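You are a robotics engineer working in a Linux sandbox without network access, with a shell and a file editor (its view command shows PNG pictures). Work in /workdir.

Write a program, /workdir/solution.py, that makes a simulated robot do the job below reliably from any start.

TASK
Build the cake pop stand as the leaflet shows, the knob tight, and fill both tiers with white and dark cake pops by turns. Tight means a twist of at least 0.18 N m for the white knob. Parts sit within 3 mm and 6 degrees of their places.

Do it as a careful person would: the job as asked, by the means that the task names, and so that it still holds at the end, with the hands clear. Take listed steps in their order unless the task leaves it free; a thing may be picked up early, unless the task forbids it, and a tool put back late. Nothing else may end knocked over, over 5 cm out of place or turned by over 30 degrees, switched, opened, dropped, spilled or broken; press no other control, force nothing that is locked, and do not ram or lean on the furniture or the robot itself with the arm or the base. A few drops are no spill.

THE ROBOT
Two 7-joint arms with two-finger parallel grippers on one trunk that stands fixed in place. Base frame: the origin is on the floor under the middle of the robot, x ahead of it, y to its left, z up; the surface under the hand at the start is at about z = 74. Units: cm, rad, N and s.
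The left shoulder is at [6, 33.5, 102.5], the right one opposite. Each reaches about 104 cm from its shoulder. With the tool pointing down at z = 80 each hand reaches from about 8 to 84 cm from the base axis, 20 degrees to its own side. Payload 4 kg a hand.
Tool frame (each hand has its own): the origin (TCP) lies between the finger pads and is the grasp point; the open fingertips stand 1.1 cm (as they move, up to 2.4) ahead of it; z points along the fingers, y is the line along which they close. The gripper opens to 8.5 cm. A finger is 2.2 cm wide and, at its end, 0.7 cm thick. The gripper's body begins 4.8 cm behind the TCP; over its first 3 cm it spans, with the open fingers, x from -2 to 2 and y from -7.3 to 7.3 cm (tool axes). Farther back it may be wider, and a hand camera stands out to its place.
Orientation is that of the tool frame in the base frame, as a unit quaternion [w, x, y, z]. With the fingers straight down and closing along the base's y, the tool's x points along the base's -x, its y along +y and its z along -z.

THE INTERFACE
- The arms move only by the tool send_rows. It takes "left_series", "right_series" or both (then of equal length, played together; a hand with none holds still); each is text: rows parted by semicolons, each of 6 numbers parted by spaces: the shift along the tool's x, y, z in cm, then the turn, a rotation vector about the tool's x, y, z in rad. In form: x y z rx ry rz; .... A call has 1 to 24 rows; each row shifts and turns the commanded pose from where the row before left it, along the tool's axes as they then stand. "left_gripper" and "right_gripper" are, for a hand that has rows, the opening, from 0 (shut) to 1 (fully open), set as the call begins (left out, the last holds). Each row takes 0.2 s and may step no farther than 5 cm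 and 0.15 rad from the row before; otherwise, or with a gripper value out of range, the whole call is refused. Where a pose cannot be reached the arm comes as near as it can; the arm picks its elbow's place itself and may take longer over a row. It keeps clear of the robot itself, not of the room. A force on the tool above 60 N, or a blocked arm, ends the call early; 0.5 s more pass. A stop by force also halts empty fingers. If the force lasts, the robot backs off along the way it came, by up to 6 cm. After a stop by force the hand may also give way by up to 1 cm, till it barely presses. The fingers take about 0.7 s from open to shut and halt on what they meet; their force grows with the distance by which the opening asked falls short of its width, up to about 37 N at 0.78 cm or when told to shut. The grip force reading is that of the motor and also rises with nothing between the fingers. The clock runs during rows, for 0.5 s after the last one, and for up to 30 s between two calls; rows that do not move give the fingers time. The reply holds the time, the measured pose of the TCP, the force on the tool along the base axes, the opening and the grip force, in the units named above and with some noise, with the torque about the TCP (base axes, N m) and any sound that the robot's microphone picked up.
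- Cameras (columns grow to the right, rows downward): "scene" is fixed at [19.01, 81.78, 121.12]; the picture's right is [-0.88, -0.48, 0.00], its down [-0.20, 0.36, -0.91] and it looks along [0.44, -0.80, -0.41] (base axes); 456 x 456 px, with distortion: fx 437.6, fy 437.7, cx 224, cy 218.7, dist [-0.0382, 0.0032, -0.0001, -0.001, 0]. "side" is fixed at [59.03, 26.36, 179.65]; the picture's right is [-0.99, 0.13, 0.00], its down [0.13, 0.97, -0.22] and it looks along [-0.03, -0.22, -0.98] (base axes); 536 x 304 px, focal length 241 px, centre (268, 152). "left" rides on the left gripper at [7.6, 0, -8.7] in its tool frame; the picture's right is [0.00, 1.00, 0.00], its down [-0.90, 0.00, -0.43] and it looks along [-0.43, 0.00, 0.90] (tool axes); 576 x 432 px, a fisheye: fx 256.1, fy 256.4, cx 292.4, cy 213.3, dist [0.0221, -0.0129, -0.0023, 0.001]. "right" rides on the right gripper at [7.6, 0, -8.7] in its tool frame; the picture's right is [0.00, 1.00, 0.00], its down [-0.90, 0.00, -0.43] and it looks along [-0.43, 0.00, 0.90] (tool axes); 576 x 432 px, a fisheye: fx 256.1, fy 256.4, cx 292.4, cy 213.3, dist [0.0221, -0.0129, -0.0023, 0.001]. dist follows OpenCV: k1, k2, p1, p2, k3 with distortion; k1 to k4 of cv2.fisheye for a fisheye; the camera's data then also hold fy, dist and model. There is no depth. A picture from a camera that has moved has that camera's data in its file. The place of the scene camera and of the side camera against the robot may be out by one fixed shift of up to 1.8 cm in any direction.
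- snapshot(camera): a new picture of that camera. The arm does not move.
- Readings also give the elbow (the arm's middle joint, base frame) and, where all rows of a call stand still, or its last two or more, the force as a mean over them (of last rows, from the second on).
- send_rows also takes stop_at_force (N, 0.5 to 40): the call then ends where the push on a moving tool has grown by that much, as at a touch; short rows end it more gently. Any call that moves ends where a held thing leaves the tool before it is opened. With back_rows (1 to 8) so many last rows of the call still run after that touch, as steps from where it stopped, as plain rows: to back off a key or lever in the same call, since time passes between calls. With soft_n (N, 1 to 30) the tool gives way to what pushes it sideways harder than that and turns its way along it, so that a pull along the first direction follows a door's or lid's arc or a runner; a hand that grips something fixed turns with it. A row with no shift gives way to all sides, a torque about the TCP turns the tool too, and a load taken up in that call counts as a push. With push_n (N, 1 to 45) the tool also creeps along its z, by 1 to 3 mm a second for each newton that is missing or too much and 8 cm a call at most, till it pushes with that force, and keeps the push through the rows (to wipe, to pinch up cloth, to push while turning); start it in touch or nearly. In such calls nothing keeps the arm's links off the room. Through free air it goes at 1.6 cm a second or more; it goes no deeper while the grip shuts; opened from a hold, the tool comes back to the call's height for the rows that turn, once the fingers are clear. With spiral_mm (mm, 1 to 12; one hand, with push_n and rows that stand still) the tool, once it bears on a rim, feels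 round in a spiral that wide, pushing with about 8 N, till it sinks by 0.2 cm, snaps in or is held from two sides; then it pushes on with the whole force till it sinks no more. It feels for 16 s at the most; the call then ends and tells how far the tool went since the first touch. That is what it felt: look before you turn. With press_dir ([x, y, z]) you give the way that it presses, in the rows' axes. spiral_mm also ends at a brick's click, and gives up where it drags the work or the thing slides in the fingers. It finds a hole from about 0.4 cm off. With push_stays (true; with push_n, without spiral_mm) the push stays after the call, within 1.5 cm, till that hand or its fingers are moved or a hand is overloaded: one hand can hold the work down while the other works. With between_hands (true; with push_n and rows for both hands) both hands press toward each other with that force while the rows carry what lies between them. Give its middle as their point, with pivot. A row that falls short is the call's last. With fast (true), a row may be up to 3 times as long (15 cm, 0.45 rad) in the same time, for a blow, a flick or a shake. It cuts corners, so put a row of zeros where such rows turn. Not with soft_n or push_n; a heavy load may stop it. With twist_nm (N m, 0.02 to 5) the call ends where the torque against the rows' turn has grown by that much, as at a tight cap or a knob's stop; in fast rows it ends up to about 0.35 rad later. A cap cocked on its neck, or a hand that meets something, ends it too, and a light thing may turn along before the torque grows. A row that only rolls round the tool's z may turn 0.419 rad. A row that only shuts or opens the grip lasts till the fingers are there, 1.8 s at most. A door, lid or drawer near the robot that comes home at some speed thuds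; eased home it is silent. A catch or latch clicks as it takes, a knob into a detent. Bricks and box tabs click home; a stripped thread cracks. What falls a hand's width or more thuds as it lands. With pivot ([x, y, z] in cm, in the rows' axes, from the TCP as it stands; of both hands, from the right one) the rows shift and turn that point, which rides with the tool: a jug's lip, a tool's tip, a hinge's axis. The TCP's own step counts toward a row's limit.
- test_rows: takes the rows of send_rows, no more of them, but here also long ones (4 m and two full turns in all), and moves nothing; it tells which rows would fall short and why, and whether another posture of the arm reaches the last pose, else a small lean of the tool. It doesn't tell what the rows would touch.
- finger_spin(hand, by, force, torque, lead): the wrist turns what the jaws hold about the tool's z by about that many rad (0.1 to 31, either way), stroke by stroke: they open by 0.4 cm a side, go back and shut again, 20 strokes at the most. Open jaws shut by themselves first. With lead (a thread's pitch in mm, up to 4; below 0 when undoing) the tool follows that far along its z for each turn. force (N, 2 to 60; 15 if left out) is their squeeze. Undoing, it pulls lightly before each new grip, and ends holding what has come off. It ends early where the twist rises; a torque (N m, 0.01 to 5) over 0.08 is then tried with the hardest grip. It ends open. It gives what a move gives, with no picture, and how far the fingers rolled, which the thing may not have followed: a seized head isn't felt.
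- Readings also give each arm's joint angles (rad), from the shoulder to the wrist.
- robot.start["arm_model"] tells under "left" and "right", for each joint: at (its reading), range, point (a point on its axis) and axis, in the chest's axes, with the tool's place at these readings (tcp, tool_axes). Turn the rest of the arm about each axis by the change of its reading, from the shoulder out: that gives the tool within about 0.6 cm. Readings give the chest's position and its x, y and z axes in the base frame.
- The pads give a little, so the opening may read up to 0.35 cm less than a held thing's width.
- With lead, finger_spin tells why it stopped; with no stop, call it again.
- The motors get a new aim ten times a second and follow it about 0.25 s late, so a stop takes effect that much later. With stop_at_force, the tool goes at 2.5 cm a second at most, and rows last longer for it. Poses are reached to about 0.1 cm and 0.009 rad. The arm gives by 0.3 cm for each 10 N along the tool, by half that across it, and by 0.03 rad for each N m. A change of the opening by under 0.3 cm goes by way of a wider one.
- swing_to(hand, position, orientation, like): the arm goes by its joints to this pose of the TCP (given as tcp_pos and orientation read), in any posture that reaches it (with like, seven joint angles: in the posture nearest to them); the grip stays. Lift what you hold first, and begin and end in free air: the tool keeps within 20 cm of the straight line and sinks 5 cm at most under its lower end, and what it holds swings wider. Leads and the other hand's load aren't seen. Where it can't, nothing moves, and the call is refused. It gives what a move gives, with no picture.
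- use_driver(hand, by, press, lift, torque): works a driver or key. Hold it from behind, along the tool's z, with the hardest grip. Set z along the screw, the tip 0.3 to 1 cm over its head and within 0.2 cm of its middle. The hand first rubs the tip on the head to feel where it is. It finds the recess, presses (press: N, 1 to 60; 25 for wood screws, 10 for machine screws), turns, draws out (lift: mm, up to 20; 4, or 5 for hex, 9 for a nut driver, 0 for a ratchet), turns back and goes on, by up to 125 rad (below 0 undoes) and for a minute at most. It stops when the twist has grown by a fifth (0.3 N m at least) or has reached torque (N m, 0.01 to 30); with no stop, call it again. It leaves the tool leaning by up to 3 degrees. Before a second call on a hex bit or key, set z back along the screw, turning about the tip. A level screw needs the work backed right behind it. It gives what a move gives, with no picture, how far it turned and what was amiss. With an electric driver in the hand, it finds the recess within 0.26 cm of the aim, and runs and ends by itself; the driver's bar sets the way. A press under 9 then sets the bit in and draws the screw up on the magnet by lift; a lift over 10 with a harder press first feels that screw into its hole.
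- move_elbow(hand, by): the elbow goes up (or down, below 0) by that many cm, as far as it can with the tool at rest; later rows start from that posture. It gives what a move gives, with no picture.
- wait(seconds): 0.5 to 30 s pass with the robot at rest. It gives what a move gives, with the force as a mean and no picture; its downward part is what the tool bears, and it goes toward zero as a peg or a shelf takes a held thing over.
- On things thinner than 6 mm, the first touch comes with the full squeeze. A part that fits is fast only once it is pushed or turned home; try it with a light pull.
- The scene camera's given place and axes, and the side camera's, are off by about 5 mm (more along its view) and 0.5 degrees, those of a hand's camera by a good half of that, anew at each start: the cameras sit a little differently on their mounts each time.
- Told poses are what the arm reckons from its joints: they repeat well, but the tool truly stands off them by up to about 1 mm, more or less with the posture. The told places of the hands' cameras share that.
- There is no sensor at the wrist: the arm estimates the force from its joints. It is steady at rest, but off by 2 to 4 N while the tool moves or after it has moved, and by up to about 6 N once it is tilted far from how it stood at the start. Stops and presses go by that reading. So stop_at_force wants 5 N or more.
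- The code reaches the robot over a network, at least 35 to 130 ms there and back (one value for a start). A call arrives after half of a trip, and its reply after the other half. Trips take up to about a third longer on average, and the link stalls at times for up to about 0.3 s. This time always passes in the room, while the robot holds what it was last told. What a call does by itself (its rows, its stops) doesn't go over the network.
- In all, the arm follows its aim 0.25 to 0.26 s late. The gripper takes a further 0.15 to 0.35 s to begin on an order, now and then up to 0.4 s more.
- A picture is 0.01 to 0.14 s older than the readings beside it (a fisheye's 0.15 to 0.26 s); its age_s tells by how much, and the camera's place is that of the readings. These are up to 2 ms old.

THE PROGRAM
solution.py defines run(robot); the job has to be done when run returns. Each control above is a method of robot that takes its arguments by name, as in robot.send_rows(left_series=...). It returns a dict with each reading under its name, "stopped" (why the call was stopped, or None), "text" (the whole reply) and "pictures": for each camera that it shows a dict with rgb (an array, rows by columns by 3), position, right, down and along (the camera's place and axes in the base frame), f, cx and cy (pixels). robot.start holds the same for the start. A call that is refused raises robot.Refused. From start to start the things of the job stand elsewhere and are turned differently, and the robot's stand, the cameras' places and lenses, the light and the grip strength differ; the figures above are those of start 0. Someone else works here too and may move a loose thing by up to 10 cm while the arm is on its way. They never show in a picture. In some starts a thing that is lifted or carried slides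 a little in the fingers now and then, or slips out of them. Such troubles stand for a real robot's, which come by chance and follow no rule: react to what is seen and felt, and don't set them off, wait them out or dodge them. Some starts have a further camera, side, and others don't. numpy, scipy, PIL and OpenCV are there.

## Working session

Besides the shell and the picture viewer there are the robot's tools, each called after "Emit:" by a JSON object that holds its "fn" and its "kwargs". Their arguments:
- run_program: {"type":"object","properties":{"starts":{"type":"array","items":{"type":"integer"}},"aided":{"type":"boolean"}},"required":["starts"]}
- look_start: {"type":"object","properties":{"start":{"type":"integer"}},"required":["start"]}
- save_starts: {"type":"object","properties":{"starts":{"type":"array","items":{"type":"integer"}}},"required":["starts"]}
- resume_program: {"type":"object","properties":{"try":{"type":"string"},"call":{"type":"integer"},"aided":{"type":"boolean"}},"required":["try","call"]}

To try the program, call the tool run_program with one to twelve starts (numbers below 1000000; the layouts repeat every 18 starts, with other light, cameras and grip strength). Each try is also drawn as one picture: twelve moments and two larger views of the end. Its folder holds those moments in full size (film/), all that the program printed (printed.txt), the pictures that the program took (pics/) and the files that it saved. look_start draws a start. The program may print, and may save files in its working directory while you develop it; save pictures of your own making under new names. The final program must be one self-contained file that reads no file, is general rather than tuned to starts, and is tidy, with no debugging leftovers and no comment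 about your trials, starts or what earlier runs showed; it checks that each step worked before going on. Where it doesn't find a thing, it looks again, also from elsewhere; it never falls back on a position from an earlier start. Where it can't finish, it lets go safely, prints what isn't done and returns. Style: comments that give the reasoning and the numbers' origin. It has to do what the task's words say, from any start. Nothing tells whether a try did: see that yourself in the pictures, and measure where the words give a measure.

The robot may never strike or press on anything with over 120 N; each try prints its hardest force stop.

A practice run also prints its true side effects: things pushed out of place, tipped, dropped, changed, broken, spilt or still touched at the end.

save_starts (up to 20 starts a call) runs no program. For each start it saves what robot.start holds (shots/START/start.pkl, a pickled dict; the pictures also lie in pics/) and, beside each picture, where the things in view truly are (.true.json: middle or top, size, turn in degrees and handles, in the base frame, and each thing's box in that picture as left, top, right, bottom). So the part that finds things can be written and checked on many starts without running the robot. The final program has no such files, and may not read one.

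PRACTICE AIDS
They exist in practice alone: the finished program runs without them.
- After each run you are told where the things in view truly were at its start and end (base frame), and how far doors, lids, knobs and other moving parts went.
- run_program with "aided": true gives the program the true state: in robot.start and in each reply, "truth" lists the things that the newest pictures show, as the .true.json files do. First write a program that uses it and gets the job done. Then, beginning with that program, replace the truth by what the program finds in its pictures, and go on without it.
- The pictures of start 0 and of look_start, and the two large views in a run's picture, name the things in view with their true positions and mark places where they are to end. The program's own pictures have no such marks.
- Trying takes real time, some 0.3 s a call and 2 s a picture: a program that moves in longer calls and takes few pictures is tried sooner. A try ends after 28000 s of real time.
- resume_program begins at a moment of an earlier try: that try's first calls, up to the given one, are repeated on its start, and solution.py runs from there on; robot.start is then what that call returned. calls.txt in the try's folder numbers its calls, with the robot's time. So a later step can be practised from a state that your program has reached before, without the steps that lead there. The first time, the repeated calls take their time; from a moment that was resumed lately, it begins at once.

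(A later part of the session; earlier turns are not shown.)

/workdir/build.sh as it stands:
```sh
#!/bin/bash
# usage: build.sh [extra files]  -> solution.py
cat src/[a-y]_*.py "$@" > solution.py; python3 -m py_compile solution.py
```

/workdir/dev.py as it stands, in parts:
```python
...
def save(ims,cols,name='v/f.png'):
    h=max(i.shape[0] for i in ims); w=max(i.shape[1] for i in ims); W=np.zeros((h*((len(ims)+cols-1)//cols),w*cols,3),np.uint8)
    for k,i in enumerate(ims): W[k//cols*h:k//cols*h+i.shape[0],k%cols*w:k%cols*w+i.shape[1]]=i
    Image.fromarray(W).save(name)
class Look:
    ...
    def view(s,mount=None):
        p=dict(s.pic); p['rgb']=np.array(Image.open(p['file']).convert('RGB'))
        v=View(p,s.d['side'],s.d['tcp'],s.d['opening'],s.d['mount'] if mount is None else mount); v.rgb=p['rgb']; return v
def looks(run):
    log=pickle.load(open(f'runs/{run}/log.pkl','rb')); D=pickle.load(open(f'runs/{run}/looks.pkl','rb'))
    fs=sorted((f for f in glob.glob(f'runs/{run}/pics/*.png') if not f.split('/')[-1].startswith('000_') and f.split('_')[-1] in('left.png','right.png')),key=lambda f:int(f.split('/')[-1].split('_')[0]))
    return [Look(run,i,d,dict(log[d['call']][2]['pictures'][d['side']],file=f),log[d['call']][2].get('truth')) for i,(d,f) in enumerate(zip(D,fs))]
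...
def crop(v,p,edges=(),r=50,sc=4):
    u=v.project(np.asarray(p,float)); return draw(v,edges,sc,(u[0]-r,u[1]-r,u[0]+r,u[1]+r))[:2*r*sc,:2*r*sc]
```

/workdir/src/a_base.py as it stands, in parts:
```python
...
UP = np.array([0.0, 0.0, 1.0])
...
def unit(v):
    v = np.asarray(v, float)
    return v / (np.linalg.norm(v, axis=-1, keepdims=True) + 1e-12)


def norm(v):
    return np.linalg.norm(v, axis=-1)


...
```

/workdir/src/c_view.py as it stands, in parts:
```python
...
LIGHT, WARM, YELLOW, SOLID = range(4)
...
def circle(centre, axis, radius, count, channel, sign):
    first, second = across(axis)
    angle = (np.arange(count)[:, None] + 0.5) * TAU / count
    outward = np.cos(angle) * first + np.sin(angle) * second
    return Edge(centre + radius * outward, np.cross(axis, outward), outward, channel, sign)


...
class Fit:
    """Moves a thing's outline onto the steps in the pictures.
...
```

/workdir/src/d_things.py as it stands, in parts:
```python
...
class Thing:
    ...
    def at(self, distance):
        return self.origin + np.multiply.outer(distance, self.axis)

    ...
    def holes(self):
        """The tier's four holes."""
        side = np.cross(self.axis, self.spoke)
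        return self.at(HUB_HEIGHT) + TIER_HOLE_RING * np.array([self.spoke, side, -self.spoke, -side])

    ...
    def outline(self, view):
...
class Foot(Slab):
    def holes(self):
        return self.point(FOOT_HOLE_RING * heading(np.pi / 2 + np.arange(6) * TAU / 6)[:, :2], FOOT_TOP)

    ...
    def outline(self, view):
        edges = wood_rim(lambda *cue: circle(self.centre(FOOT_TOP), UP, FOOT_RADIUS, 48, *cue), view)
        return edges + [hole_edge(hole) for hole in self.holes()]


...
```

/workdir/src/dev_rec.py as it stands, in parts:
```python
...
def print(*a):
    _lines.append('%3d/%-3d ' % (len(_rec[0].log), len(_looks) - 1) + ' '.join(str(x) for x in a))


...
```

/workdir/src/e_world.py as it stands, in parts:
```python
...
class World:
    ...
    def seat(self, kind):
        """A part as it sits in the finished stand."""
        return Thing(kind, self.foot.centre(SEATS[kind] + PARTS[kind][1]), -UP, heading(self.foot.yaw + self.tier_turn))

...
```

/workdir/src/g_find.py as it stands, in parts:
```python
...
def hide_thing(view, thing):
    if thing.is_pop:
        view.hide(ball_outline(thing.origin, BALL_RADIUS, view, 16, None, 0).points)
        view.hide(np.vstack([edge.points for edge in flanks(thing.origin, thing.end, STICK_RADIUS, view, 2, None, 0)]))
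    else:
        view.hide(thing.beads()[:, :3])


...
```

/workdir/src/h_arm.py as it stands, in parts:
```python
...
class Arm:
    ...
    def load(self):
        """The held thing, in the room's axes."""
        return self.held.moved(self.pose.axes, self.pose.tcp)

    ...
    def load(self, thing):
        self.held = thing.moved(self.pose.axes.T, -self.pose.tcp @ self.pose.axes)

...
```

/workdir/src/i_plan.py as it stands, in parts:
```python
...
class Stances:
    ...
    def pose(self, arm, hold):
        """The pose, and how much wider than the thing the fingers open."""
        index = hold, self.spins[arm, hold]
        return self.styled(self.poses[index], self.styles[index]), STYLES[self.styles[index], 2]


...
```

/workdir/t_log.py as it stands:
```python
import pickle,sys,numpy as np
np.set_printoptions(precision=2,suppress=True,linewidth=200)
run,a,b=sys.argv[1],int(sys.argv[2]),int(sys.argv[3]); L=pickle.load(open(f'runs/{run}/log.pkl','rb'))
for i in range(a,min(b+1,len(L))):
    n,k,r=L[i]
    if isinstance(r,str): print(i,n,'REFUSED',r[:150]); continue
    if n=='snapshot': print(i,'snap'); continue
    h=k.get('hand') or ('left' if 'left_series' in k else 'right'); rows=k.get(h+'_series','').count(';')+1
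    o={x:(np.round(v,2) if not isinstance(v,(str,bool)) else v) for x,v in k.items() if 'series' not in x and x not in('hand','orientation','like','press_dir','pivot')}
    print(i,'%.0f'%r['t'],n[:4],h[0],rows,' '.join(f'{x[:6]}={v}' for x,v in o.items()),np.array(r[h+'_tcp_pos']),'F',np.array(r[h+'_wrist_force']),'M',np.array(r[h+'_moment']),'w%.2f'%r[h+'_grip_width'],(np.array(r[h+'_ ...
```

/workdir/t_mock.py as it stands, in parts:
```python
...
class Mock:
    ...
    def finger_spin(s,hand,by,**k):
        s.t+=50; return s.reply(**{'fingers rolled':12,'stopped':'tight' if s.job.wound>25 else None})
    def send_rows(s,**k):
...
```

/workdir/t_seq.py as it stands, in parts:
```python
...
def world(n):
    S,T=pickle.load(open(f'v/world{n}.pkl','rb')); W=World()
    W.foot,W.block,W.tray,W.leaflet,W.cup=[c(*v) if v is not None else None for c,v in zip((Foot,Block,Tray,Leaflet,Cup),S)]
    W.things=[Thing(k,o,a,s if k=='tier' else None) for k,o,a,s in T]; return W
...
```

View /workdir/v/f.png

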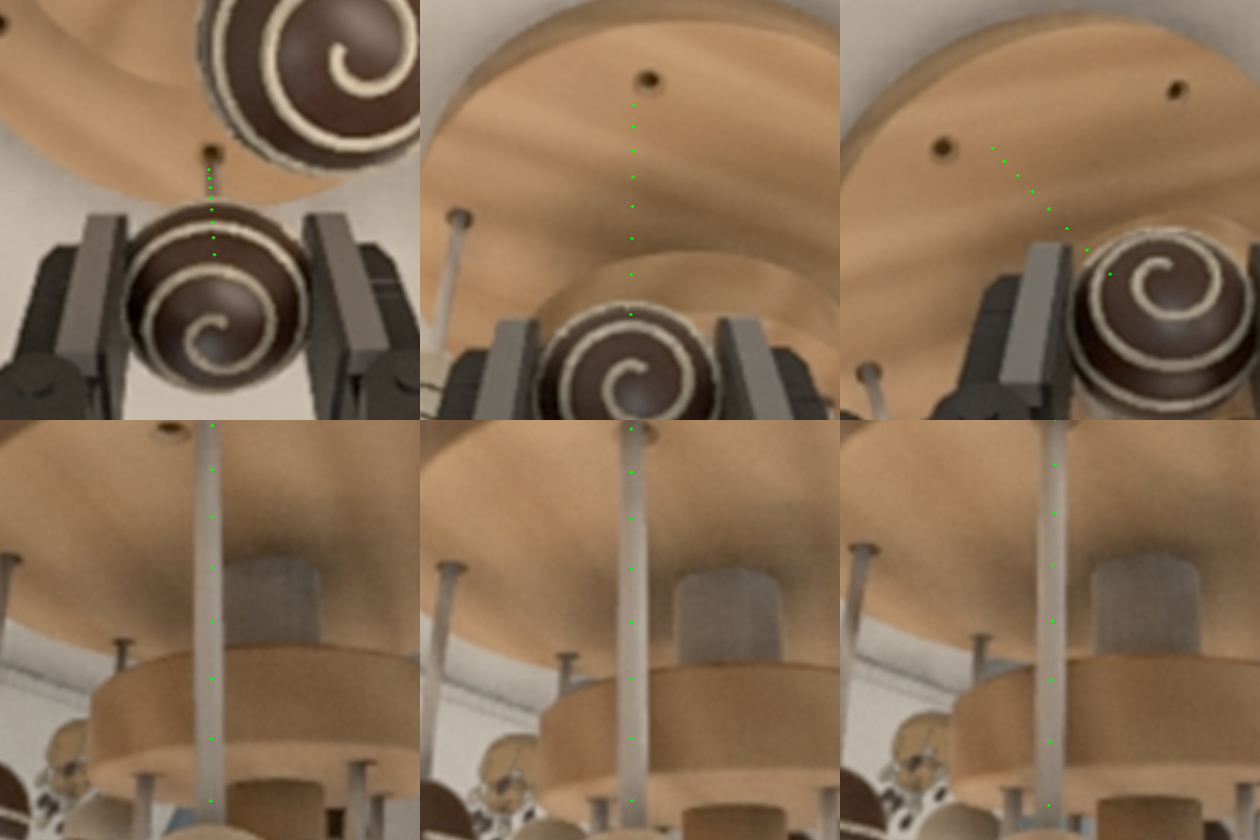

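```bash
cd /workdir; cat > t_held.py <<'E'
from dev import *
import dev
dev.__dict__['print']=lambda *a:0
import builtins; P=builtins.print
KEY=dict(white='white cake',dark='dark cake',column='column',tier='upper tier',collar='collar',knob='knob')
def mid(t): return t.at(3.95 if t.is_pop else t.length/2)
for run in sys.argv[1:]:
  L=looks(run); last=None
  for l in L:
    if l.arm.held and l.truth and 'lookout' not in l.caller:
        ld=l.arm.load; T=[np.array(t['centre']) for t in l.truth if KEY[ld.kind] in t['name']]
        if not T: continue
        c=min(T,key=lambda c:norm(c-mid(ld)))
        u=l.arm.held.axis
        P(run[-2:],l.i,ld.kind,l.caller[:26].ljust(26),'pitch %4.0f'%np.degrees(np.arctan2(u[0],u[2])),'true in tool',(c-l.arm.pose.tcp)@l.arm.pose.axes,'true-est(before)',(c-mid(ld))@l.arm.pose.axes)
E
python3 t_held.py 015_start61 015_start62 | cut -c1-140; python3 -c "
import pickle
L=pickle.load(open('runs/015_start61/log.pkl','rb'))
print([t for t in L[226][2]['truth'] if 'dark' in t['name']][0])"
```

```text
61 16 column look_at_load<bring         pitch   30 true in tool [0.37 0.02 1.97] true-est(before) [-0.03  0.03  0.03]
61 17 column look_at_load<onto_rod      pitch   30 true in tool [0.4  0.05 1.95] true-est(before) [0.07 0.05 0.02]
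61 21 tier look_at_load<bring         pitch    0 true in tool [ 0.03 -0.01  3.22] true-est(before) [ 0.03 -0.01  0.07]
61 22 tier look_at_load<onto_rod      pitch    2 true in tool [0.05 0.06 3.25] true-est(before) [ 0.07  0.06 -0.09]
61 26 collar look_at_load<bring         pitch    0 true in tool [-0.07 -0.03  2.29] true-est(before) [-0.05 -0.03 -0.01]
61 27 collar look_at_load<bring         pitch   11 true in tool [-0.   -0.    2.28] true-est(before) [-0.04  0.    0.1 ]
61 28 collar look_at_load<onto_rod      pitch   11 true in tool [-0.04  0.06  2.25] true-est(before) [-0.05  0.06  0.1 ]
61 32 knob look_at_load<bring         pitch  -15 true in tool [-0.32  0.    1.7 ] true-est(before) [-0.12  0.01  0.02]
61 48 knob look_at_load<bring         pitch    0 true in tool [-0.2   0.03  1.45] true-est(before) [-0.14  0.04 -0.03]
61 49 knob look_at_load<onto_rod      pitch    0 true in tool [-0.16 -0.01  1.43] true-est(before) [-0.08 -0.   -0.07]
61 55 dark look_at_load<bring         pitch  -15 true in tool [-0.8   0.03  5.07] true-est(before) [0.19 0.03 0.07]
61 56 dark look_at_load<plant         pitch  -14 true in tool [-0.84  0.    5.11] true-est(before) [ 0.2  -0.01 -0.14]
61 60 white look_at_load<bring         pitch   -0 true in tool [0.08 0.01 5.22] true-est(before) [0.05 0.05 0.03]
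61 61 white look_at_load<plant         pitch    2 true in tool [0.09 0.04 5.22] true-est(before) [ 0.32  0.04 -0.27]
61 65 white look_at_load<bring         pitch  -14 true in tool [-0.85  0.04  5.11] true-est(before) [0.16 0.08 0.08]
61 66 white look_at_load<plant         pitch  -14 true in tool [-0.86 -0.06  5.08] true-est(before) [-0.06 -0.01  0.06]
61 70 dark look_at_load<bring         pitch  -15 true in tool [-0.9   0.02  5.04] true-est(before) [0.08 0.06 0.01]
61 71 dark look_at_load<plant         pitch  -16 true in tool [-0.87  0.04  5.08] true-est(before) [ 0.17 -0.01  0.04]
61 75 white look_at_load<bring         pitch   16 true in tool [ 1.04 -1.4   4.79] true-est(before) [ 0.01 -0.03  0.06]
61 76 white look_at_load<plant         pitch   13 true in tool [ 1.01 -1.39  4.82] true-est(before) [-0.14 -0.05  0.31]
61 80 dark look_at_load<bring         pitch   16 true in tool [1.09 1.41 4.81] true-est(before) [0.08 0.03 0.04]
61 81 dark look_at_load<plant         pitch   15 true in tool [1.05 1.44 4.83] true-est(before) [-0.01  0.06  0.05]
61 85 dark look_at_load<bring         pitch   66 true in tool [ 3.16 -1.41  3.07] true-est(before) [-0.14 -0.06  0.06]
61 86 dark look_at_load<plant         pitch   64 true in tool [ 3.22 -1.45  3.01] true-est(before) [-0.01 -0.05 -0.03]
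61 90 white look_at_load<bring         pitch   54 true in tool [3.06 0.03 3.77] true-est(before) [ 0.    0.04 -0.02]
61 91 white look_at_load<plant         pitch   53 true in tool [2.97 0.   3.78] true-est(before) [-0.03 -0.06 -0.05]
61 92 white plant<put                  pitch   52 true in tool [3.03 0.02 3.68] true-est(before) [-0.02 -0.02 -0.2 ]
61 93 white plant<put                  pitch   52 true in tool [3.07 0.08 3.65] true-est(before) [0.01 0.02 0.01]
61 94 white plant<put                  pitch   53 true in tool [3.09 0.11 3.6 ] true-est(before) [-0.    0.02 -0.03]
61 95 white plant<put                  pitch   54 true in tool [3.12 0.05 3.54] true-est(before) [-0.01 -0.06 -0.  ]
61 108 white look_at_load<bring         pitch   55 true in tool [3.08 0.1  3.55] true-est(before) [-0.09 -0.03  0.09]
61 109 white look_at_load<plant         pitch   56 true in tool [3.07 0.09 3.54] true-est(before) [-0.15  0.02  0.12]
61 113 dark look_at_load<bring         pitch -105 true in tool [-0.12 -0.02  2.47] true-est(before) [ 0.03 -0.02 -0.01]
62 29 column look_at_load<bring         pitch  -30 true in tool [-0.46  0.05  1.87] true-est(before) [-0.03  0.05 -0.02]
62 30 column look_at_load<onto_rod      pitch  -30 true in tool [-0.41  0.    1.86] true-est(before) [ 0.03  0.   -0.  ]
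62 34 tier look_at_load<bring         pitch   -0 true in tool [0.05 0.02 3.1 ] true-est(before) [ 0.05  0.02 -0.09]
62 35 tier look_at_load<onto_rod      pitch   -0 true in tool [0.04 0.   3.09] true-est(before) [ 0.11 -0.   -0.09]
62 48 tier look_at_load<bring         pitch   -0 true in tool [0.05 0.02 3.07] true-est(before) [ 0.1   0.02 -0.1 ]
62 49 tier look_at_load<onto_rod      pitch    0 true in tool [-0.03 -0.03  3.1 ] true-est(before) [ 0.06 -0.03 -0.1 ]
62 53 collar look_at_load<bring         pitch   -0 true in tool [0.04 0.02 2.16] true-est(before) [ 0.08  0.02 -0.  ]
62 54 collar look_at_load<onto_rod      pitch   -0 true in tool [ 0.01 -0.07  2.18] true-est(before) [-0.02 -0.07 -0.02]
62 58 knob look_at_load<bring         pitch   -0 true in tool [-0.25  0.05  1.83] true-est(before) [-0.24  0.04  0.01]
62 59 knob look_at_load<onto_rod      pitch   -0 true in tool [-0.2  -0.03  1.83] true-est(before) [-0.14 -0.03  0.01]
62 65 dark look_at_load<bring         pitch  -14 true in tool [-0.94  0.03  5.19] true-est(before) [ 0.05 -0.02  0.04]
62 66 dark look_at_load<plant         pitch  -14 true in tool [-0.92  0.09  5.24] true-est(before) [0.09 0.04 0.07]
62 67 dark plant<put                  pitch  -14 true in tool [-0.91  0.01  5.17] true-est(before) [ 0.16 -0.05 -0.03]
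62 71 white look_at_load<bring         pitch  -15 true in tool [-0.94  0.05  5.12] true-est(before) [ 0.01 -0.01  0.02]
62 72 white look_at_load<plant         pitch  -15 true in tool [-0.96  0.01  5.2 ] true-est(before) [-0.03 -0.01  0.11]
62 76 white look_at_load<bring         pitch  -14 true in tool [-0.9   0.03  5.13] true-est(before) [0.06 0.04 0.01]
62 77 white look_at_load<plant         pitch  -14 true in tool [-0.87  0.02  5.2 ] true-est(before) [0.09 0.03 0.06]
62 81 dark look_at_load<bring         pitch  -14 true in tool [-0.93 -0.05  5.09] true-est(before) [ 0.08 -0.08  0.07]
62 82 dark look_at_load<plant         pitch  -16 true in tool [-0.82 -0.05  5.17] true-est(before) [ 0.28 -0.03  0.12]
62 83 dark plant<put                  pitch  -15 true in tool [-0.9  -0.03  5.1 ] true-est(before) [0.17 0.06 0.01]
62 87 white look_at_load<bring         pitch   17 true in tool [ 1.34 -1.42  4.71] true-est(before) [ 0.24  0.03 -0.01]
62 88 white look_at_load<bring         pitch   12 true in tool [ 1.29 -1.4   4.71] true-est(before) [-0.15  0.03  0.3 ]
62 89 white look_at_load<plant         pitch   12 true in tool [ 1.36 -1.42  4.71] true-est(before) [-0.06  0.01  0.29]
62 93 dark look_at_load<bring         pitch   15 true in tool [0.99 1.45 4.77] true-est(before) [-0.02  0.03  0.  ]
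62 94 dark look_at_load<plant         pitch   15 true in tool [0.93 1.4  4.75] true-est(before) [ 0.03  0.06 -0.03]
62 98 dark look_at_load<bring         pitch   30 true in tool [ 1.9  -0.06  4.72] true-est(before) [-0.05 -0.03 -0.01]
62 99 dark look_at_load<plant         pitch   29 true in tool [ 1.99 -0.05  4.74] true-est(before) [ 0.09  0.   -0.01]
62 103 white look_at_load<bring         pitch   54 true in tool [3.2  0.   3.71] true-est(before) [ 0.13  0.01 -0.14]
62 104 white look_at_load<plant         pitch   54 true in tool [3.2  0.04 3.69] true-est(before) [ 0.12 -0.   -0.15]
62 108 dark look_at_load<bring         pitch  -15 true in tool [-1.08  0.05  5.08] true-est(before) [-0.05  0.03  0.04]
62 109 dark look_at_load<bring         pitch   15 true in tool [-2.92 -0.18  3.96] true-est(before) [-3.86 -0.33 -1.07]
62 110 dark look_at_load<bring         pitch   -3 true in tool [-3.63  0.    2.89] true-est(before) [-3.16  1.8  -2.17]
62 111 dark look_at_load<plant         pitch   -3 true in tool [-3.68  0.    2.95] true-est(before) [-3.09  1.8  -2.1 ]
62 112 dark plant<put                  pitch   -3 true in tool [-4.03  0.11  1.54] true-est(before) [-3.25  1.91 -3.76]
62 125 dark look_at_load<bring         pitch   -3 true in tool [-4.16  1.99  4.21] true-est(before) [-3.38  3.79 -1.09]
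62 126 dark look_at_load<plant         pitch   -3 true in tool [-4.04  0.13  1.45] true-est(before) [-3.21  1.93 -3.82]
62 127 dark plant<put                  pitch   -3 true in tool [-3.89  0.1   0.2 ] true-est(before) [-3.07  1.9  -5.07]
62 140 dark look_at_load<bring         pitch   -3 true in tool [-4.5   1.95  4.28] true-est(before) [-3.67  3.75 -1.  ]
62 141 dark look_at_load<bring         pitch   -3 true in tool [3.37 1.66 3.87] true-est(before) [ 3.82  3.46 -0.97]
62 142 dark look_at_load<plant         pitch   -3 true in tool [-3.8   0.15  0.2 ] true-est(before) [-3.34  1.95 -4.61]
62 143 dark plant<put                  pitch   -3 true in tool [-3.84  0.12  0.1 ] true-est(before) [-3.36  1.92 -4.69]
{'name': 'dark cake pop', 'centre': [45.8, -9.0, 75.0], 'size': [3.2, 3.2, 11.0], 'yaw': 15.0, 'tilt': 82, 'foot_top_z': [72.4, 77.6]}
```

```bash
cd /workdir; cat > t_close.py <<'E'
from dev import *
L=looks('015_start62'); M=looks('015_start61')
ims=[]
for l in (M[91],M[92],M[93],M[94],M[95],L[66],L[67],L[82],L[83],M[109]):
    v=l.view(); ld=l.arm.load; h=min(l.world.holes(),key=lambda h:norm(h.mouth-ld.end))
    ims.append(crop(v,h.mouth,[h.mouth,ld.end],r=20,sc=6))
    print(l.i,unit(h.mouth-v.position),norm(h.mouth-v.position), (h.mouth-ld.end))
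save(ims,5)
E
python3 t_close.py; python3 t_log.py 015_start61 364 382 | grep -v snap;  python3 t_log.py 015_start61 451 455
```

```text
91 [ 0.42  0.69 -0.59] 16.982035213090512 [ 1.26  0.48 -0.64]
92 [ 0.38  0.71 -0.6 ] 15.744239984081657 [-0.09 -0.    0.14]
93 [ 0.38  0.7  -0.6 ] 15.551015931281642 [-0.03 -0.05 -0.01]
94 [ 0.38  0.71 -0.6 ] 15.456217242539648 [-0.06 -0.07  0.02]
95 [ 0.38  0.72 -0.59] 15.274583975559546 [-0.06 -0.13  0.01]
66 [-0.2  -0.13 -0.97] 22.493417519661417 [-0.61  0.46 -0.64]
67 [-0.17 -0.16 -0.97] 21.612987336736673 [ 0.05 -0.04  0.27]
82 [-0.14 -0.18 -0.97] 22.588431998436125 [ 0.38 -0.78 -0.74]
83 [-0.16 -0.16 -0.97] 21.589035066956434 [-0.18  0.04  0.24]
109 [ 0.39 -0.72 -0.57] 16.316604137731748 [-0.18 -1.27 -0.65]
365 933 send l 5  [60.56 11.98 87.66] F [2.7 1.9 0.9] M [-0.28  0.64 -0.07] w3.13  
367 935 send l 5  [61.82 12.5  87.56] F [ 2.5  1.3 -0.1] M [-0.53  0.37 -0.02] w3.13  
368 936 send l 11 stop_a=9.0 [61.84 12.52 86.95] F [1.6 0.5 0.6] M [-0.15  0.31 -0.01] w3.13  stopped in row 6 (left hand): the force on the tool changed by as much
370 938 send l 4  [61.83 12.51 87.87] F [ 1.5  0.6 -0.9] M [-0.14  0.23 -0.31] w3.13  
371 939 send l 3  [61.9  12.71 87.44] F [1.7 0.6 0.7] M [-0.27  0.27 -0.09] w3.13  
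372 940 send l 11 stop_a=9.0 [61.9  12.72 86.96] F [2.8 0.8 0.9] M [-0.16  0.43  0.11] w3.13  stopped in row 5 (left hand): the force on the tool changed by as much
374 942 send l 4  [61.91 12.68 87.85] F [ 2.1  0.8 -0.6] M [-0.11  0.34 -0.2 ] w3.13  
375 943 send l 3  [61.88 12.72 87.46] F [ 1.9  0.8 -0.2] M [-0.32  0.43 -0.15] w3.13  
376 945 send l 12 stop_a=9.0 [61.88 12.73 86.93] F [2.  1.6 0.5] M [-0.19  0.36 -0.2 ] w3.13  stopped in row 6 (left hand): the force on the tool changed by as much
378 946 send l 4  [61.86 12.64 87.79] F [ 1.4  1.8 -0.9] M [-0.35  0.19 -0.29] w3.13  
379 947 send l 3  [61.85 12.7  87.45] F [ 2.1  1.1 -1.5] M [-0.24  0.24 -0.09] w3.13  
380 949 send l 12 stop_a=9.0 [61.92 12.73 86.9 ] F [ 2.   1.1 -0.6] M [-0.22  0.27 -0.01] w3.13  stopped in row 6 (left hand): the force on the tool changed by as much
382 951 send l 4  [61.89 12.72 87.81] F [ 2.   0.8 -1.3] M [-0.24  0.36 -0.05] w3.13  
451 1096 send l 2 left_g=0.0 [ 54.54 -23.64  76.75] F [0.2 0.7 0.3] M [ 0.01  0.06 -0.14] w3.16  
452 1097 send l 6  [ 54.57 -23.65  79.27] F [-0.9 -0.3 -0.8] M [-0.15 -0.06 -0.22] w3.16  
453 1103 send l 24  [ 60.65   7.73 106.49] F [-0.4 -0.3  0.7] M [-0.01 -0.18 -0.09] w3.16  
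454 1108 send l 20  [64.85 29.95 89.57] F [-0.9 -1.8  9.6] M [ 0.11 -0.12 -0.09] w0.43  
455 1113 send l 24  [41.98 37.97 99.75] F [ 0.9  1.  -0.7] M [ 0.    0.32 -0.18] w0.43  
```

View /workdir/v/f.png

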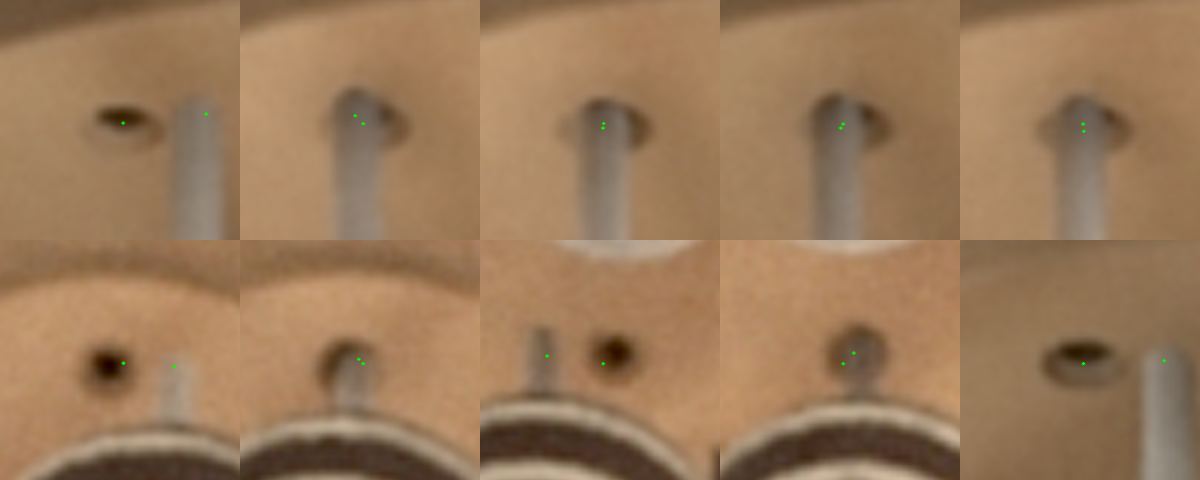

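```bash
cd /workdir; python3 t_log.py 015_start65 138 162 j| cut -c1-260; python3 - <<'E'
import pickle
for n,idx in ((65,(140,142,143,145,148)),(61,(193,196,199,202,204)),(62,(213,215))):
    L=pickle.load(open(f'runs/015_start{n}/log.pkl','rb'))
    print(n,'max grasp',max(l[2].get('left_grasp_force',0) for l in L if isinstance(l[2],dict)))
    for i in idx:
        r=L[i][2]; t=r['text'].split('\n'); print(' ',i,L[i][0],r['left_grasp_force'],[x for x in t if not x.startswith(('left_','right_','chest','t:'))][:4])
E
```

```text
138 271 send l 3  [63.03 11.1  91.81] F [-0.1 -0.7  1.5] M [ 0.14  0.04 -0.04] w4.67 [ 0.33  0.83 -0.09  1.01  0.07  1.31 -0.14] 
139 273 send l 4 stop_a=9.0 [63.09 11.14 90.42] F [-0.6  0.   1.2] M [ 0.01 -0.17  0.15] w4.67 [ 0.33  0.84 -0.08  1.04  0.07  1.26 -0.15] 
140 322 fing l 1 by=12 force=20 torque=0.3 lead=1.25 [62.82 11.16 90.19] F [-0.3 -0.3  1.2] M [ 0.03 -0.02 -0.11] w4.19 [ 0.11  0.9  -0.6   1.06  0.47  1.3   2.19] 
141 380 fing l 1 by=12 force=20 torque=0.3 lead=1.25 [62.79 11.19 90.03] F [-1.   0.1  0.4] M [ 0.03 -0.09 -0.1 ] w4.19 [ 0.15  0.86 -0.47  1.09  0.36  1.24  1.68] 
142 447 fing l 1 by=12 force=20 torque=0.3 lead=1.25 [62.78 11.14 89.86] F [-0.9 -0.7  0.1] M [ 0.07 -0.06 -0.01] w4.19 [ 0.27  0.82 -0.21  1.11  0.17  1.19  0.72] it turns too hard, or the strokes slip, at about 0.27 N m
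143 448 send l 2 left_g=0.0 [62.81 11.15 89.84] F [-0.2 -1.4  0.5] M [ 0.21 -0.32 -0.02] w2.88 [ 0.27  0.82 -0.21  1.11  0.17  1.19  0.72] 
144 451 send l 7 twist_=0.3 [62.81 11.13 89.83] F [-2.1 -1.3  0.3] M [ 0.23 -0.04  0.11] w2.88 [ 0.23  0.83 -0.29  1.1   0.24  1.21  1.02] 
145 497 fing l 1 by=12 force=20 torque=0.3 lead=1.25 [62.77 11.22 89.81] F [-0.5 -0.7  0.7] M [ 0.12 -0.15 -0.01] w4.19 [ 0.27  0.82 -0.21  1.11  0.17  1.19  0.7 ] it turns too hard, or the strokes slip, at about 0.21 N m
146 498 send l 2 left_g=0.0 [62.76 11.22 89.88] F [-2.2 -0.8  1.5] M [ 0.11 -0.05 -0.02] w2.88 [ 0.27  0.82 -0.21  1.11  0.17  1.19  0.7 ] 
147 502 send l 7 twist_=0.3 [62.77 11.21 89.84] F [ 0.7 -0.9  0.9] M [ 0.24 -0.18  0.18] w2.88 [ 0.23  0.83 -0.29  1.12  0.24  1.19  1.  ] 
148 569 fing l 1 by=12 force=20 torque=0.3 lead=1.25 [62.86 11.23 89.79] F [-1.7 -0.4  0.7] M [ 0.13 -0.25 -0.01] w4.19 [ 0.14  0.86 -0.5   1.11  0.41  1.23  1.84] 
149 570 send l 2 left_g=0.0 [62.83 11.18 89.72] F [-3.3 -1.   1.6] M [ 0.05 -0.13  0.05] w2.88 [ 0.14  0.86 -0.5   1.11  0.41  1.23  1.84] 
150 573 send l 7 twist_=0.3 [62.96 11.19 89.74] F [ 3.  -4.   0.7] M [ 0.14 -0.2   0.23] w2.88 [ 0.11  0.88 -0.58  1.11  0.47  1.24  2.15] 
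151 640 fing l 1 by=12 force=20 torque=0.3 lead=1.25 [62.76 11.15 89.57] F [-0.6 -0.9 -0.3] M [ 0.1  -0.06  0.12] w4.19 [ 0.17  0.85 -0.45  1.13  0.37  1.2   1.62] 
152 641 send l 2 left_g=0.0 [62.77 11.13 89.6 ] F [ 0.4 -1.4  0.6] M [ 0.05 -0.17 -0.03] w2.88 [ 0.17  0.85 -0.45  1.13  0.37  1.2   1.62] 
153 644 send l 7 twist_=0.3 [62.87 11.23 89.61] F [ 2.9 -0.7  0.2] M [ 0.31 -0.05  0.11] w2.88 [ 0.13  0.86 -0.52  1.12  0.44  1.21  1.93] 
154 703 fing l 1 by=12 force=20 torque=0.3 lead=1.25 [62.76 11.47 89.68] F [-1.5  0.7  0.4] M [-0.21 -0.11  0.03] w6.40 [ 0.04  0.91 -0.75  1.14  0.62  1.25  2.85] 
155 705 send l 2 left_g=0.0 [62.73 11.48 89.64] F [-3.8 -0.7  1.3] M [ 0.   -0.18  0.08] w2.88 [ 0.04  0.91 -0.75  1.14  0.62  1.25  2.85] 
156 708 send l 7 twist_=0.3 [62.68 11.5  89.65] F [-4.1  0.   1.5] M [ 0.05 -0.02 -0.05] w2.85 [-0.06  1.02 -1.07  1.13  0.9   1.38  3.06] 
157 710 send l 2 left_g=0.55 [62.78 11.43 89.68] F [-1.  -0.1  0.5] M [-0.05 -0.01 -0.06] w4.72 [-0.05  1.02 -1.07  1.13  0.9   1.38  3.06] 
158 712 send l 7  [62.48 11.51 94.61] F [-0.9 -0.3  1.7] M [-0.02 -0.16  0.05] w4.72 [-0.07  1.01 -1.19  1.06  0.94  1.52  3.06] 
159 715 send r 14  [48.89 12.37 83.75] F [ 0.7 -0.1  0.7] M [ 0.14  0.28 -0.1 ] w0.00 [ 0.95  0.9  -0.35  1.58  1.39  1.03  1.  ] 
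160 720 send r 24  [ 44.18 -22.26 104.95] F [-1.1  1.5  0.5] M [-0.31 -0.01 -0.11] w0.00 [ 0.15  0.01 -0.25  1.9   0.21  0.92  0.92] 
161 724 send r 16  [ 40.13 -51.04 104.91] F [-1.2  0.8  0.3] M [-0.22 -0.19  0.02] w0.00 [-0.3   0.19  0.23  1.63 -0.04  1.32  0.54] 
162 726 send l 24  [ 61.26  13.15 100.  ] F [-1.1 -0.3  0.6] M [ 0.12 -0.18 -0.15] w4.72 [-0.06  1.28 -2.    1.02  1.58  2.05  3.06] 
65 max grasp 20.6
  140 finger_spin 0.1 ['fingers rolled: 12.008', 'strokes: 5']
  142 finger_spin 0.0 ['fingers rolled: 11.292', 'strokes: 6', 'stopped: it turns too hard, or the strokes slip, at about 0.27 N m']
  143 send_rows 19.7 ["left joints allow a turn about the tool's z of: [2.618, -4.189]"]
  145 finger_spin 0.1 ['fingers rolled: 5.48', 'strokes: 5', 'stopped: it turns too hard, or the strokes slip, at about 0.21 N m']
  148 finger_spin 0.1 ['fingers rolled: 10.367', 'strokes: 6']
61 max grasp 23.6
  193 finger_spin 0.1 ['fingers rolled: 11.31', 'strokes: 6', 'stopped: the twist at the wrist rose to the torque asked for']
  196 finger_spin 0.1 ['fingers rolled: 0.768', 'strokes: 2', 'stopped: the twist at the wrist rose to the torque asked for']
  199 finger_spin 0.1 ['fingers rolled: 0.017', 'strokes: 2', 'stopped: the twist at the wrist rose to the torque asked for']
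  202 finger_spin 0.0 ['fingers rolled: 9.442', 'strokes: 6', 'stopped: the twist at the wrist rose to the torque asked for']
  204 send_rows 23.3 ["left joints allow a turn about the tool's z of: [2.967, -4.014]", 'stopped in row 7 (left hand): the torque grew by the amount asked; the commanded pose is now the measured one']
62 max grasp 44.7
  213 finger_spin 0.1 ['fingers rolled: 11.31', 'strokes: 6', 'stopped: the twist at the wrist rose to the torque asked for']
  215 send_rows 43.4 ["left joints allow a turn about the tool's z of: [3.491, -3.665]", 'stopped in row 2 (left hand): the torque grew by the amount asked; the commanded pose is now the measured one']
```

```bash
cd /workdir; python3 - <<'E'
import pickle
for n,a,b in ((65,126,163),(61,176,214),(62,197,226)):
    L=pickle.load(open(f'runs/015_start{n}/log.pkl','rb'))
    print(n); last=None
    for i in range(a,b):
        r=L[i][2]; T=r.get('truth') or []
        s=[(t['name'][-4:],t['yaw'],t['centre'][2]) for t in T if any(k in t['name'] for k in('knob','collar','tier','foot'))]
        if s!=last and s: print(' ',i,L[i][0],list(r['pictures']),s); last=s
E
ls runs | tail -20
```

```text
65
  126 send_rows [] [('foot', -97.0, 80.7), ('tier', 165.0, 83.0), ('llar', 165.0, 85.8), ('knob', 81.0, 88.6)]
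  140 finger_spin [] [('foot', -98.0, 80.7), ('tier', 165.0, 83.0), ('llar', 165.0, 85.8), ('knob', 114.0, 88.3)]
  141 finger_spin [] [('foot', -98.0, 80.7), ('tier', 165.0, 83.0), ('llar', 165.0, 85.8), ('knob', 148.0, 88.1)]
  142 finger_spin [] [('foot', -98.0, 80.7), ('tier', 165.0, 83.0), ('llar', 165.0, 85.8), ('knob', -154.0, 87.9)]
  144 send_rows [] [('foot', -98.0, 80.7), ('tier', 165.0, 83.0), ('llar', 165.0, 85.8), ('knob', -155.0, 87.9)]
  145 finger_spin [] [('foot', -98.0, 80.7), ('tier', 165.0, 83.0), ('llar', 165.0, 85.8), ('knob', -158.0, 87.9)]
  147 send_rows [] [('foot', -98.0, 80.7), ('tier', 165.0, 83.0), ('llar', 165.0, 85.8), ('knob', -159.0, 87.9)]
  148 finger_spin [] [('foot', -98.0, 80.7), ('tier', 165.0, 83.0), ('llar', 165.0, 85.8), ('knob', -163.0, 87.9)]
  151 finger_spin [] [('foot', -98.0, 80.7), ('tier', 164.0, 83.0), ('llar', 165.0, 85.8), ('knob', -166.0, 87.9)]
  154 finger_spin [] [('foot', -96.0, 80.7), ('tier', 167.0, 83.0), ('llar', 167.0, 85.8), ('knob', -166.0, 87.9)]
  159 send_rows [] [('foot', -95.0, 80.7), ('tier', 167.0, 83.0), ('llar', 167.0, 85.8), ('knob', -165.0, 87.9)]
61
  176 send_rows [] [('foot', -99.0, 80.7), ('tier', -101.0, 83.0), ('llar', 72.0, 85.8), ('knob', -132.0, 88.6)]
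  177 send_rows [] [('foot', -99.0, 80.7), ('tier', -101.0, 83.0), ('llar', 72.0, 85.8), ('knob', 91.0, 88.6)]
  191 finger_spin [] [('foot', -99.0, 80.7), ('tier', -101.0, 83.0), ('llar', 72.0, 85.8), ('knob', 125.0, 88.3)]
  192 finger_spin [] [('foot', -99.0, 80.7), ('tier', -101.0, 83.0), ('llar', 72.0, 85.8), ('knob', 157.0, 88.1)]
  193 finger_spin [] [('foot', -99.0, 80.7), ('tier', -101.0, 83.0), ('llar', 72.0, 85.8), ('knob', -143.0, 87.9)]
  195 send_rows [] [('foot', -99.0, 80.7), ('tier', -101.0, 83.0), ('llar', 72.0, 85.8), ('knob', -144.0, 87.9)]
  196 finger_spin [] [('foot', -99.0, 80.7), ('tier', -101.0, 83.0), ('llar', 72.0, 85.8), ('knob', -143.0, 87.9)]
  199 finger_spin [] [('foot', -99.0, 80.7), ('tier', -101.0, 83.0), ('llar', 72.0, 85.8), ('knob', -144.0, 87.9)]
  202 finger_spin [] [('foot', -99.0, 80.7), ('tier', -102.0, 83.0), ('llar', 71.0, 85.8), ('knob', -150.0, 87.9)]
  207 send_rows [] [('foot', -98.0, 80.7), ('tier', -101.0, 83.0), ('llar', 72.0, 85.8), ('knob', -149.0, 87.9)]
62
  197 send_rows [] [('foot', -92.0, 80.7), ('tier', 1.0, 83.0), ('llar', -116.0, 85.8), ('knob', -19.0, 88.6)]
  211 finger_spin [] [('foot', -92.0, 80.7), ('tier', 1.0, 83.0), ('llar', -116.0, 85.8), ('knob', 13.0, 88.3)]
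  212 finger_spin [] [('foot', -92.0, 80.7), ('tier', 1.0, 83.0), ('llar', -116.0, 85.8), ('knob', 46.0, 88.1)]
  213 finger_spin [] [('foot', -92.0, 80.7), ('tier', 1.0, 83.0), ('llar', -116.0, 85.8), ('knob', 103.0, 87.9)]
  215 send_rows [] [('foot', -92.0, 80.7), ('tier', 1.0, 83.0), ('llar', -116.0, 85.8), ('knob', 102.0, 87.9)]
  218 send_rows [] [('foot', -92.0, 80.7), ('tier', 1.0, 83.0), ('llar', -116.0, 85.8), ('knob', 103.0, 87.9)]
011_start42
011_start43
011_start44
011_start45
012_start39
012_start46
012_start47
012_start48
012_start49
012_start50
012_start51
012_start52
012_start53
012_start58
012_start60
013_start0
014_start0
015_start61
015_start62
015_start65
```

```bash
cd /workdir; ls runs | head -14 | tr '\n' ' '; python3 - <<'E'
import pickle,glob,os
for f in sorted(glob.glob('runs/00*/log.pkl'))+['runs/014_start0/log.pkl']:
    L=pickle.load(open(f,'rb')); out=[]
    for i,l in enumerate(L):
        r=l[2]
        if not isinstance(r,dict) or 'left_moment' not in r: continue
        k=[t for t in r.get('truth') or [] if 'knob' in t['name']]; ft=[t['yaw'] for t in r.get('truth') or [] if 'foot' in t['name']]
        if k and 87.8<k[0]['centre'][2]<88.05: out.append('%d:%s k%d f%s m%.2f'%(i,l[0][0],k[0]['yaw'],ft and int(ft[0]),r['left_moment'][2]))
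    if out: print('\n',f,' | '.join(out[:48]))
E
```

```text
002_start0 004_start0 005_start0 006_start0 007_start0 008_start0 009_start0 010_start0 010_start3 011_start37 011_start38 011_start40 011_start41 011_start42 
 runs/014_start0/log.pkl 120:f k2 f-92 m0.01 | 121:f k-109 f-92 m-0.08 | 122:s k-109 f-92 m-0.14 | 123:s k-110 f-92 m-0.30 | 124:s k-110 f-92 m-0.12 | 125:s k-110 f-92 m-0.15 | 126:s k-109 f-91 m-0.09 | 127:s k-109 f-91 m-0.13 | 128:s k-109 f-91 m-0.13 | 129:s k-109 f-91 m-0.09 | 131:s k-109 f-91 m-0.11 | 132:s k-109 f-91 m-0.15 | 134:s k-109 f-91 m-0.17 | 135:s k-109 f-91 m-0.14 | 136:s k-109 f-91 m-0.17 | 137:s k-109 f-91 m-0.21 | 138:s k-109 f-91 m-0.17
```

```bash
cd /workdir; cat > x_knob.py <<'E'

def run(robot):
    np.set_printoptions(precision=2, suppress=True, linewidth=200)
    last={}
    def show(tag,r):
        T={t['name'].split()[-1]:t['yaw'] for t in r.get('truth') or []}
        last.update(T)
        return '%s k%s f%s m%.2f j%.2f'%(tag,last.get('knob'),last.get('foot'),r['left_moment'][2],r['left_joint angles'][6])
    out=[]
    r=robot.finger_spin(hand='left',by=10.0,force=20,torque=0.3,lead=1.25); out.append(show('spin',r))
    r=robot.send_rows(left_series='0 0 0 0 0 0;0 0 0 0 0 0',left_gripper=0.55)
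    back=r['left_joint angles'][6]+1.2
    r=robot.send_rows(left_series=';'.join(['0 0 0 0 0 %.3f'%(-back/12)]*12+['0 0 0 0 0 0']))
    r=robot.send_rows(left_series='0 0 0 0 0 0;0 0 0 0 0 0',left_gripper=0.0); out.append(show('grip',r))
    for i in range(26):
        r=robot.send_rows(left_series='0 0 0 0 0 0.1;0 0 0 0 0 0;0 0 0 0 0 0'); out.append(show('',r))
    r=robot.send_rows(left_series='0 0 0 0 0 0;0 0 0 0 0 0',left_gripper=0.55); out.append(show('open',r))
    for i in range(6):
        r=robot.send_rows(left_series='0 0 0 0 0 -0.1;0 0 0 0 0 0;0 0 0 0 0 0'); out.append(show('free',r))
    r=robot.send_rows(left_series='0 0 0 0 0 0;0 0 0 0 0 0',left_gripper=0.0); out.append(show('grip',r))
    for i in range(10):
        r=robot.send_rows(left_series='0 0 0 0 0 -0.05;0 0 0 0 0 0;0 0 0 0 0 0'); out.append(show('back',r))
    print(' | '.join(out))
E
./build.sh x_knob.py; grep -n "finger_spin" runs/015_start62/calls.txt | cut -c1-100
```

```text
211:211 456.3 s finger_spin
212:212 515.2 s finger_spin
213:213 582.1 s finger_spin
```

Emit:
{"fn": "resume_program", "kwargs": {"try": "015_start62", "call": 212, "aided": true}}

```text
start 62: the program ran to its end; ended at 620 s after 48 calls; force stops 0; side effects: pp foot is still touched; pp knob is still touched; picture: runs/016_start62/film.png
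truly, at the start (base frame, cm): round stand foot middle [62.4, 21.6, 80.7], turned -92.0 degrees; white column middle [73.8, 45.1, 76.4], turned -86.0 degrees; upper tier middle [63.7, 51.0, 76.6], turned 9.0 degrees; brass collar middle [67.9, 41.9, 75.0], turned 156.0 degrees; white cake pop middle [50.9, 2.4, 75.0], turned -177.0 degrees; dark cake pop middle [60.3, -11.4, 80.0], turned -90.0 degrees; white cake pop middle [60.3, -4.5, 80.0], turned -90.0 degrees; dark cake pop middle [67.4, 6.0, 80.0], turned -90.0 degrees; white cake pop middle [67.4, -0.9, 80.0], turned -90.0 degrees; dark cake pop middle [67.3, -15.0, 80.0], turned -90.0 degrees; white cake pop middle [67.4, -8.1, 80.0], turned -90.0 degrees; dark cake pop middle [74.3, -4.4, 80.0], turned -90.0 degrees; white cake pop middle [84.5, -6.4, 75.0], turned 169.0 degrees; dark cake pop middle [74.3, 2.6, 80.0], turned -90.0 degrees; white knob middle [74.2, 36.8, 75.9], turned 44.0 degrees; drying block middle [67.4, -4.5, 75.8], turned -90.0 degrees
truly, at the end (base frame, cm): round stand foot middle [62.5, 21.3, 80.7], turned -95.0 degrees; white column middle [62.6, 21.3, 78.8], turned -17.0 degrees; upper tier middle [62.6, 21.3, 83.0], turned -3.0 degrees; brass collar middle [62.6, 21.3, 85.8], turned -120.0 degrees; white cake pop middle [50.9, 2.4, 75.0], turned -177.0 degrees; dark cake pop middle [60.3, -11.4, 80.0], turned -90.0 degrees; white cake pop middle [60.3, -4.5, 80.0], turned -90.0 degrees; dark cake pop middle [67.4, 6.0, 80.0], turned -90.0 degrees; white cake pop middle [67.4, -0.9, 80.0], turned -90.0 degrees; dark cake pop middle [67.3, -15.0, 80.0], turned -90.0 degrees; white cake pop middle [67.4, -8.1, 80.0], turned -90.0 degrees; dark cake pop middle [74.3,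 -4.4, 80.0], turned -90.0 degrees; white cake pop middle [84.5, -6.4, 75.0], turned 169.0 degrees; dark cake pop middle [74.3, 2.6, 80.0], turned -90.0 degrees; white knob middle [62.5, 21.3, 87.9], turned 104.0 degrees; stand parts tray middle [67.4, 45.0, 74.5], turned -90.0 degrees
spin k-167.0 f-92.0 m0.00 j2.33 | grip k-167.0 f-92.0 m0.06 j-0.34 |  k-173.0 f-92.0 m0.12 j-0.24 |  k-179.0 f-92.0 m0.16 j-0.16 |  k175.0 f-92.0 m0.24 j-0.07 |  k170.0 f-92.0 m0.04 j0.02 |  k164.0 f-92.0 m0.11 j0.12 |  k158.0 f-92.0 m0.06 j0.21 |  k152.0 f-92.0 m0.08 j0.30 |  k147.0 f-92.0 m0.18 j0.39 |  k141.0 f-92.0 m0.11 j0.48 |  k136.0 f-92.0 m0.21 j0.57 |  k130.0 f-92.0 m0.06 j0.66 |  k124.0 f-92.0 m0.12 j0.75 |  k118.0 f-92.0 m0.19 j0.83 |  k113.0 f-92.0 m0.33 j0.92 |  k107.0 f-92.0 m0.26 j1.02 |  k102.0 f-92.0 m0.41 j1.10 |  k97.0 f-92.0 m0.59 j1.18 |  k94.0 f-92.0 m0.47 j1.27 |  k92.0 f-92.0 m0.49 j1.35 |  k92.0 f-92.0 m0.53 j1.45 |  k92.0 f-92.0 m0.54 j1.53 |  k91.0 f-92.0 m0.34 j1.62 |  k91.0 f-92.0 m0.39 j1.72 |  k90.0 f-93.0 m0.52 j1.80 |  k87.0 f-96.0 m0.50 j1.90 |  k87.0 f-96.0 m0.64 j1.98 | open k86.0 f-96.0 m-0.01 j1.98 | free k86.0 f-96.0 m0.08 j1.90 | free k86.0 f-96.0 m0.00 j1.81 | free k86.0 f-96.0 m-0.13 j1.72 | free k86.0 f-96.0 m0.10 j1.63 | free k86.0 f-96.0 m0.13 j1.54 | free k86.0 f-96.0 m0.17 j1.46 | grip k86.0 f-96.0 m0.12 j1.46 | back k87.0 f-96.0 m-0.25 j1.43 | back k87.0 f-96.0 m-0.26 j1.39 | back k88.0 f-96.0 m-0.28 j1.34 | back k88.0 f-96.0 m-0.14 j1.29 | back k90.0 f-96.0 m-0.25 j1.24 | back k93.0 f-96.0 m-0.25 j1.20 | back k95.0 f-96.0 m-0.11 j1.16 | back k98.0 f-96.0 m-0.14 j1.11 | back k101.0 f-96.0 m-0.12 j1.06 | back k104.0 f-95.0 m-0.09 j1.01
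```

```bash
cd /workdir
cat > t_close.py <<'E'
from dev import *
import dev
rows=[]
for run in ('015_start61','015_start62','015_start65'):
  for l in looks(run):
    if 'look_at_load' not in l.caller or not l.world.foot or (run[-2:]=='62' and l.i>107): continue
    v=l.view(); w=l.world
    hide_thing(v,l.arm.load)
    for t in w.things+[w.seat(k) for k in w.built]: hide_thing(v,t)
    f=w.foot
    fit=Fit([v],lambda val,view:Foot(*val).outline(view)[:2],f.values,(.4,.4,1e-3),(6,4,2.5,2))
    if fit.seen<20 or fit.support<.7 or fit.error[:2].max()>.04: continue
    f=Foot(*fit.values)
    for m in f.holes():
        g=Fit([v],lambda s,view:[circle(m+[*s,0],UP,.29,12,LIGHT,-1)],np.zeros(2),[.25,.25],(4,2.5,2))
        if g.seen==12 and g.support>.8:
            s=m-v.position; h=unit(s[:2]); rad=unit((m-f.middle)[:2])
            rows.append([norm(s[:2])/-s[2],g.values@h,g.swell*norm(s)/256,norm(s),rad@h,g.values@rad,*(h@rad*rad)@h[:,None]])
R=np.array(rows); print(len(R))
for a,b in ((0,.3),(.3,.5),(.5,.7),(.7,1),(1,1.3),(1.3,2.5)):
    q=R[(R[:,0]>=a)&(R[:,0]<b)]
    if len(q): print(a,b,len(q),'cot %.2f shift along sight %.3f sd %.3f  swell %.3f dist %.0f'%(q[:,0].mean(),q[:,1].mean(),q[:,1].std(),q[:,2].mean(),q[:,3].mean()))
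print(np.linalg.lstsq(np.c_[R[:,0],R[:,4],np.ones(len(R))],R[:,1],rcond=None)[0])
E
OMP_NUM_THREADS=1 python3 t_close.py; grep " hole" runs/015_start61/dev.txt | sed -n 7,10p
```

```text
69
0 0.3 26 cot 0.17 shift along sight 0.004 sd 0.065  swell -0.010 dist 23
0.3 0.5 22 cot 0.43 shift along sight -0.020 sd 0.053  swell -0.004 dist 24
0.5 0.7 4 cot 0.61 shift along sight -0.029 sd 0.030  swell -0.029 dist 23
0.7 1 11 cot 0.88 shift along sight -0.095 sd 0.022  swell -0.020 dist 26
1 1.3 2 cot 1.09 shift along sight -0.107 sd 0.008  swell -0.022 dist 22
1.3 2.5 4 cot 1.85 shift along sight -0.066 sd 0.075  swell 0.005 dist 22
[-0.05 -0.02  0.01]
346/86     hole [ 0.05 -0.05] 12 0.50 0.00
367/91     hole [-0.09 -0.05] 10 0.60 -0.13
383/95  Trouble: the stick does not go into the hole in the foot.
417/109    hole [ 0.   -0.01] 11 0.55 0.03
```

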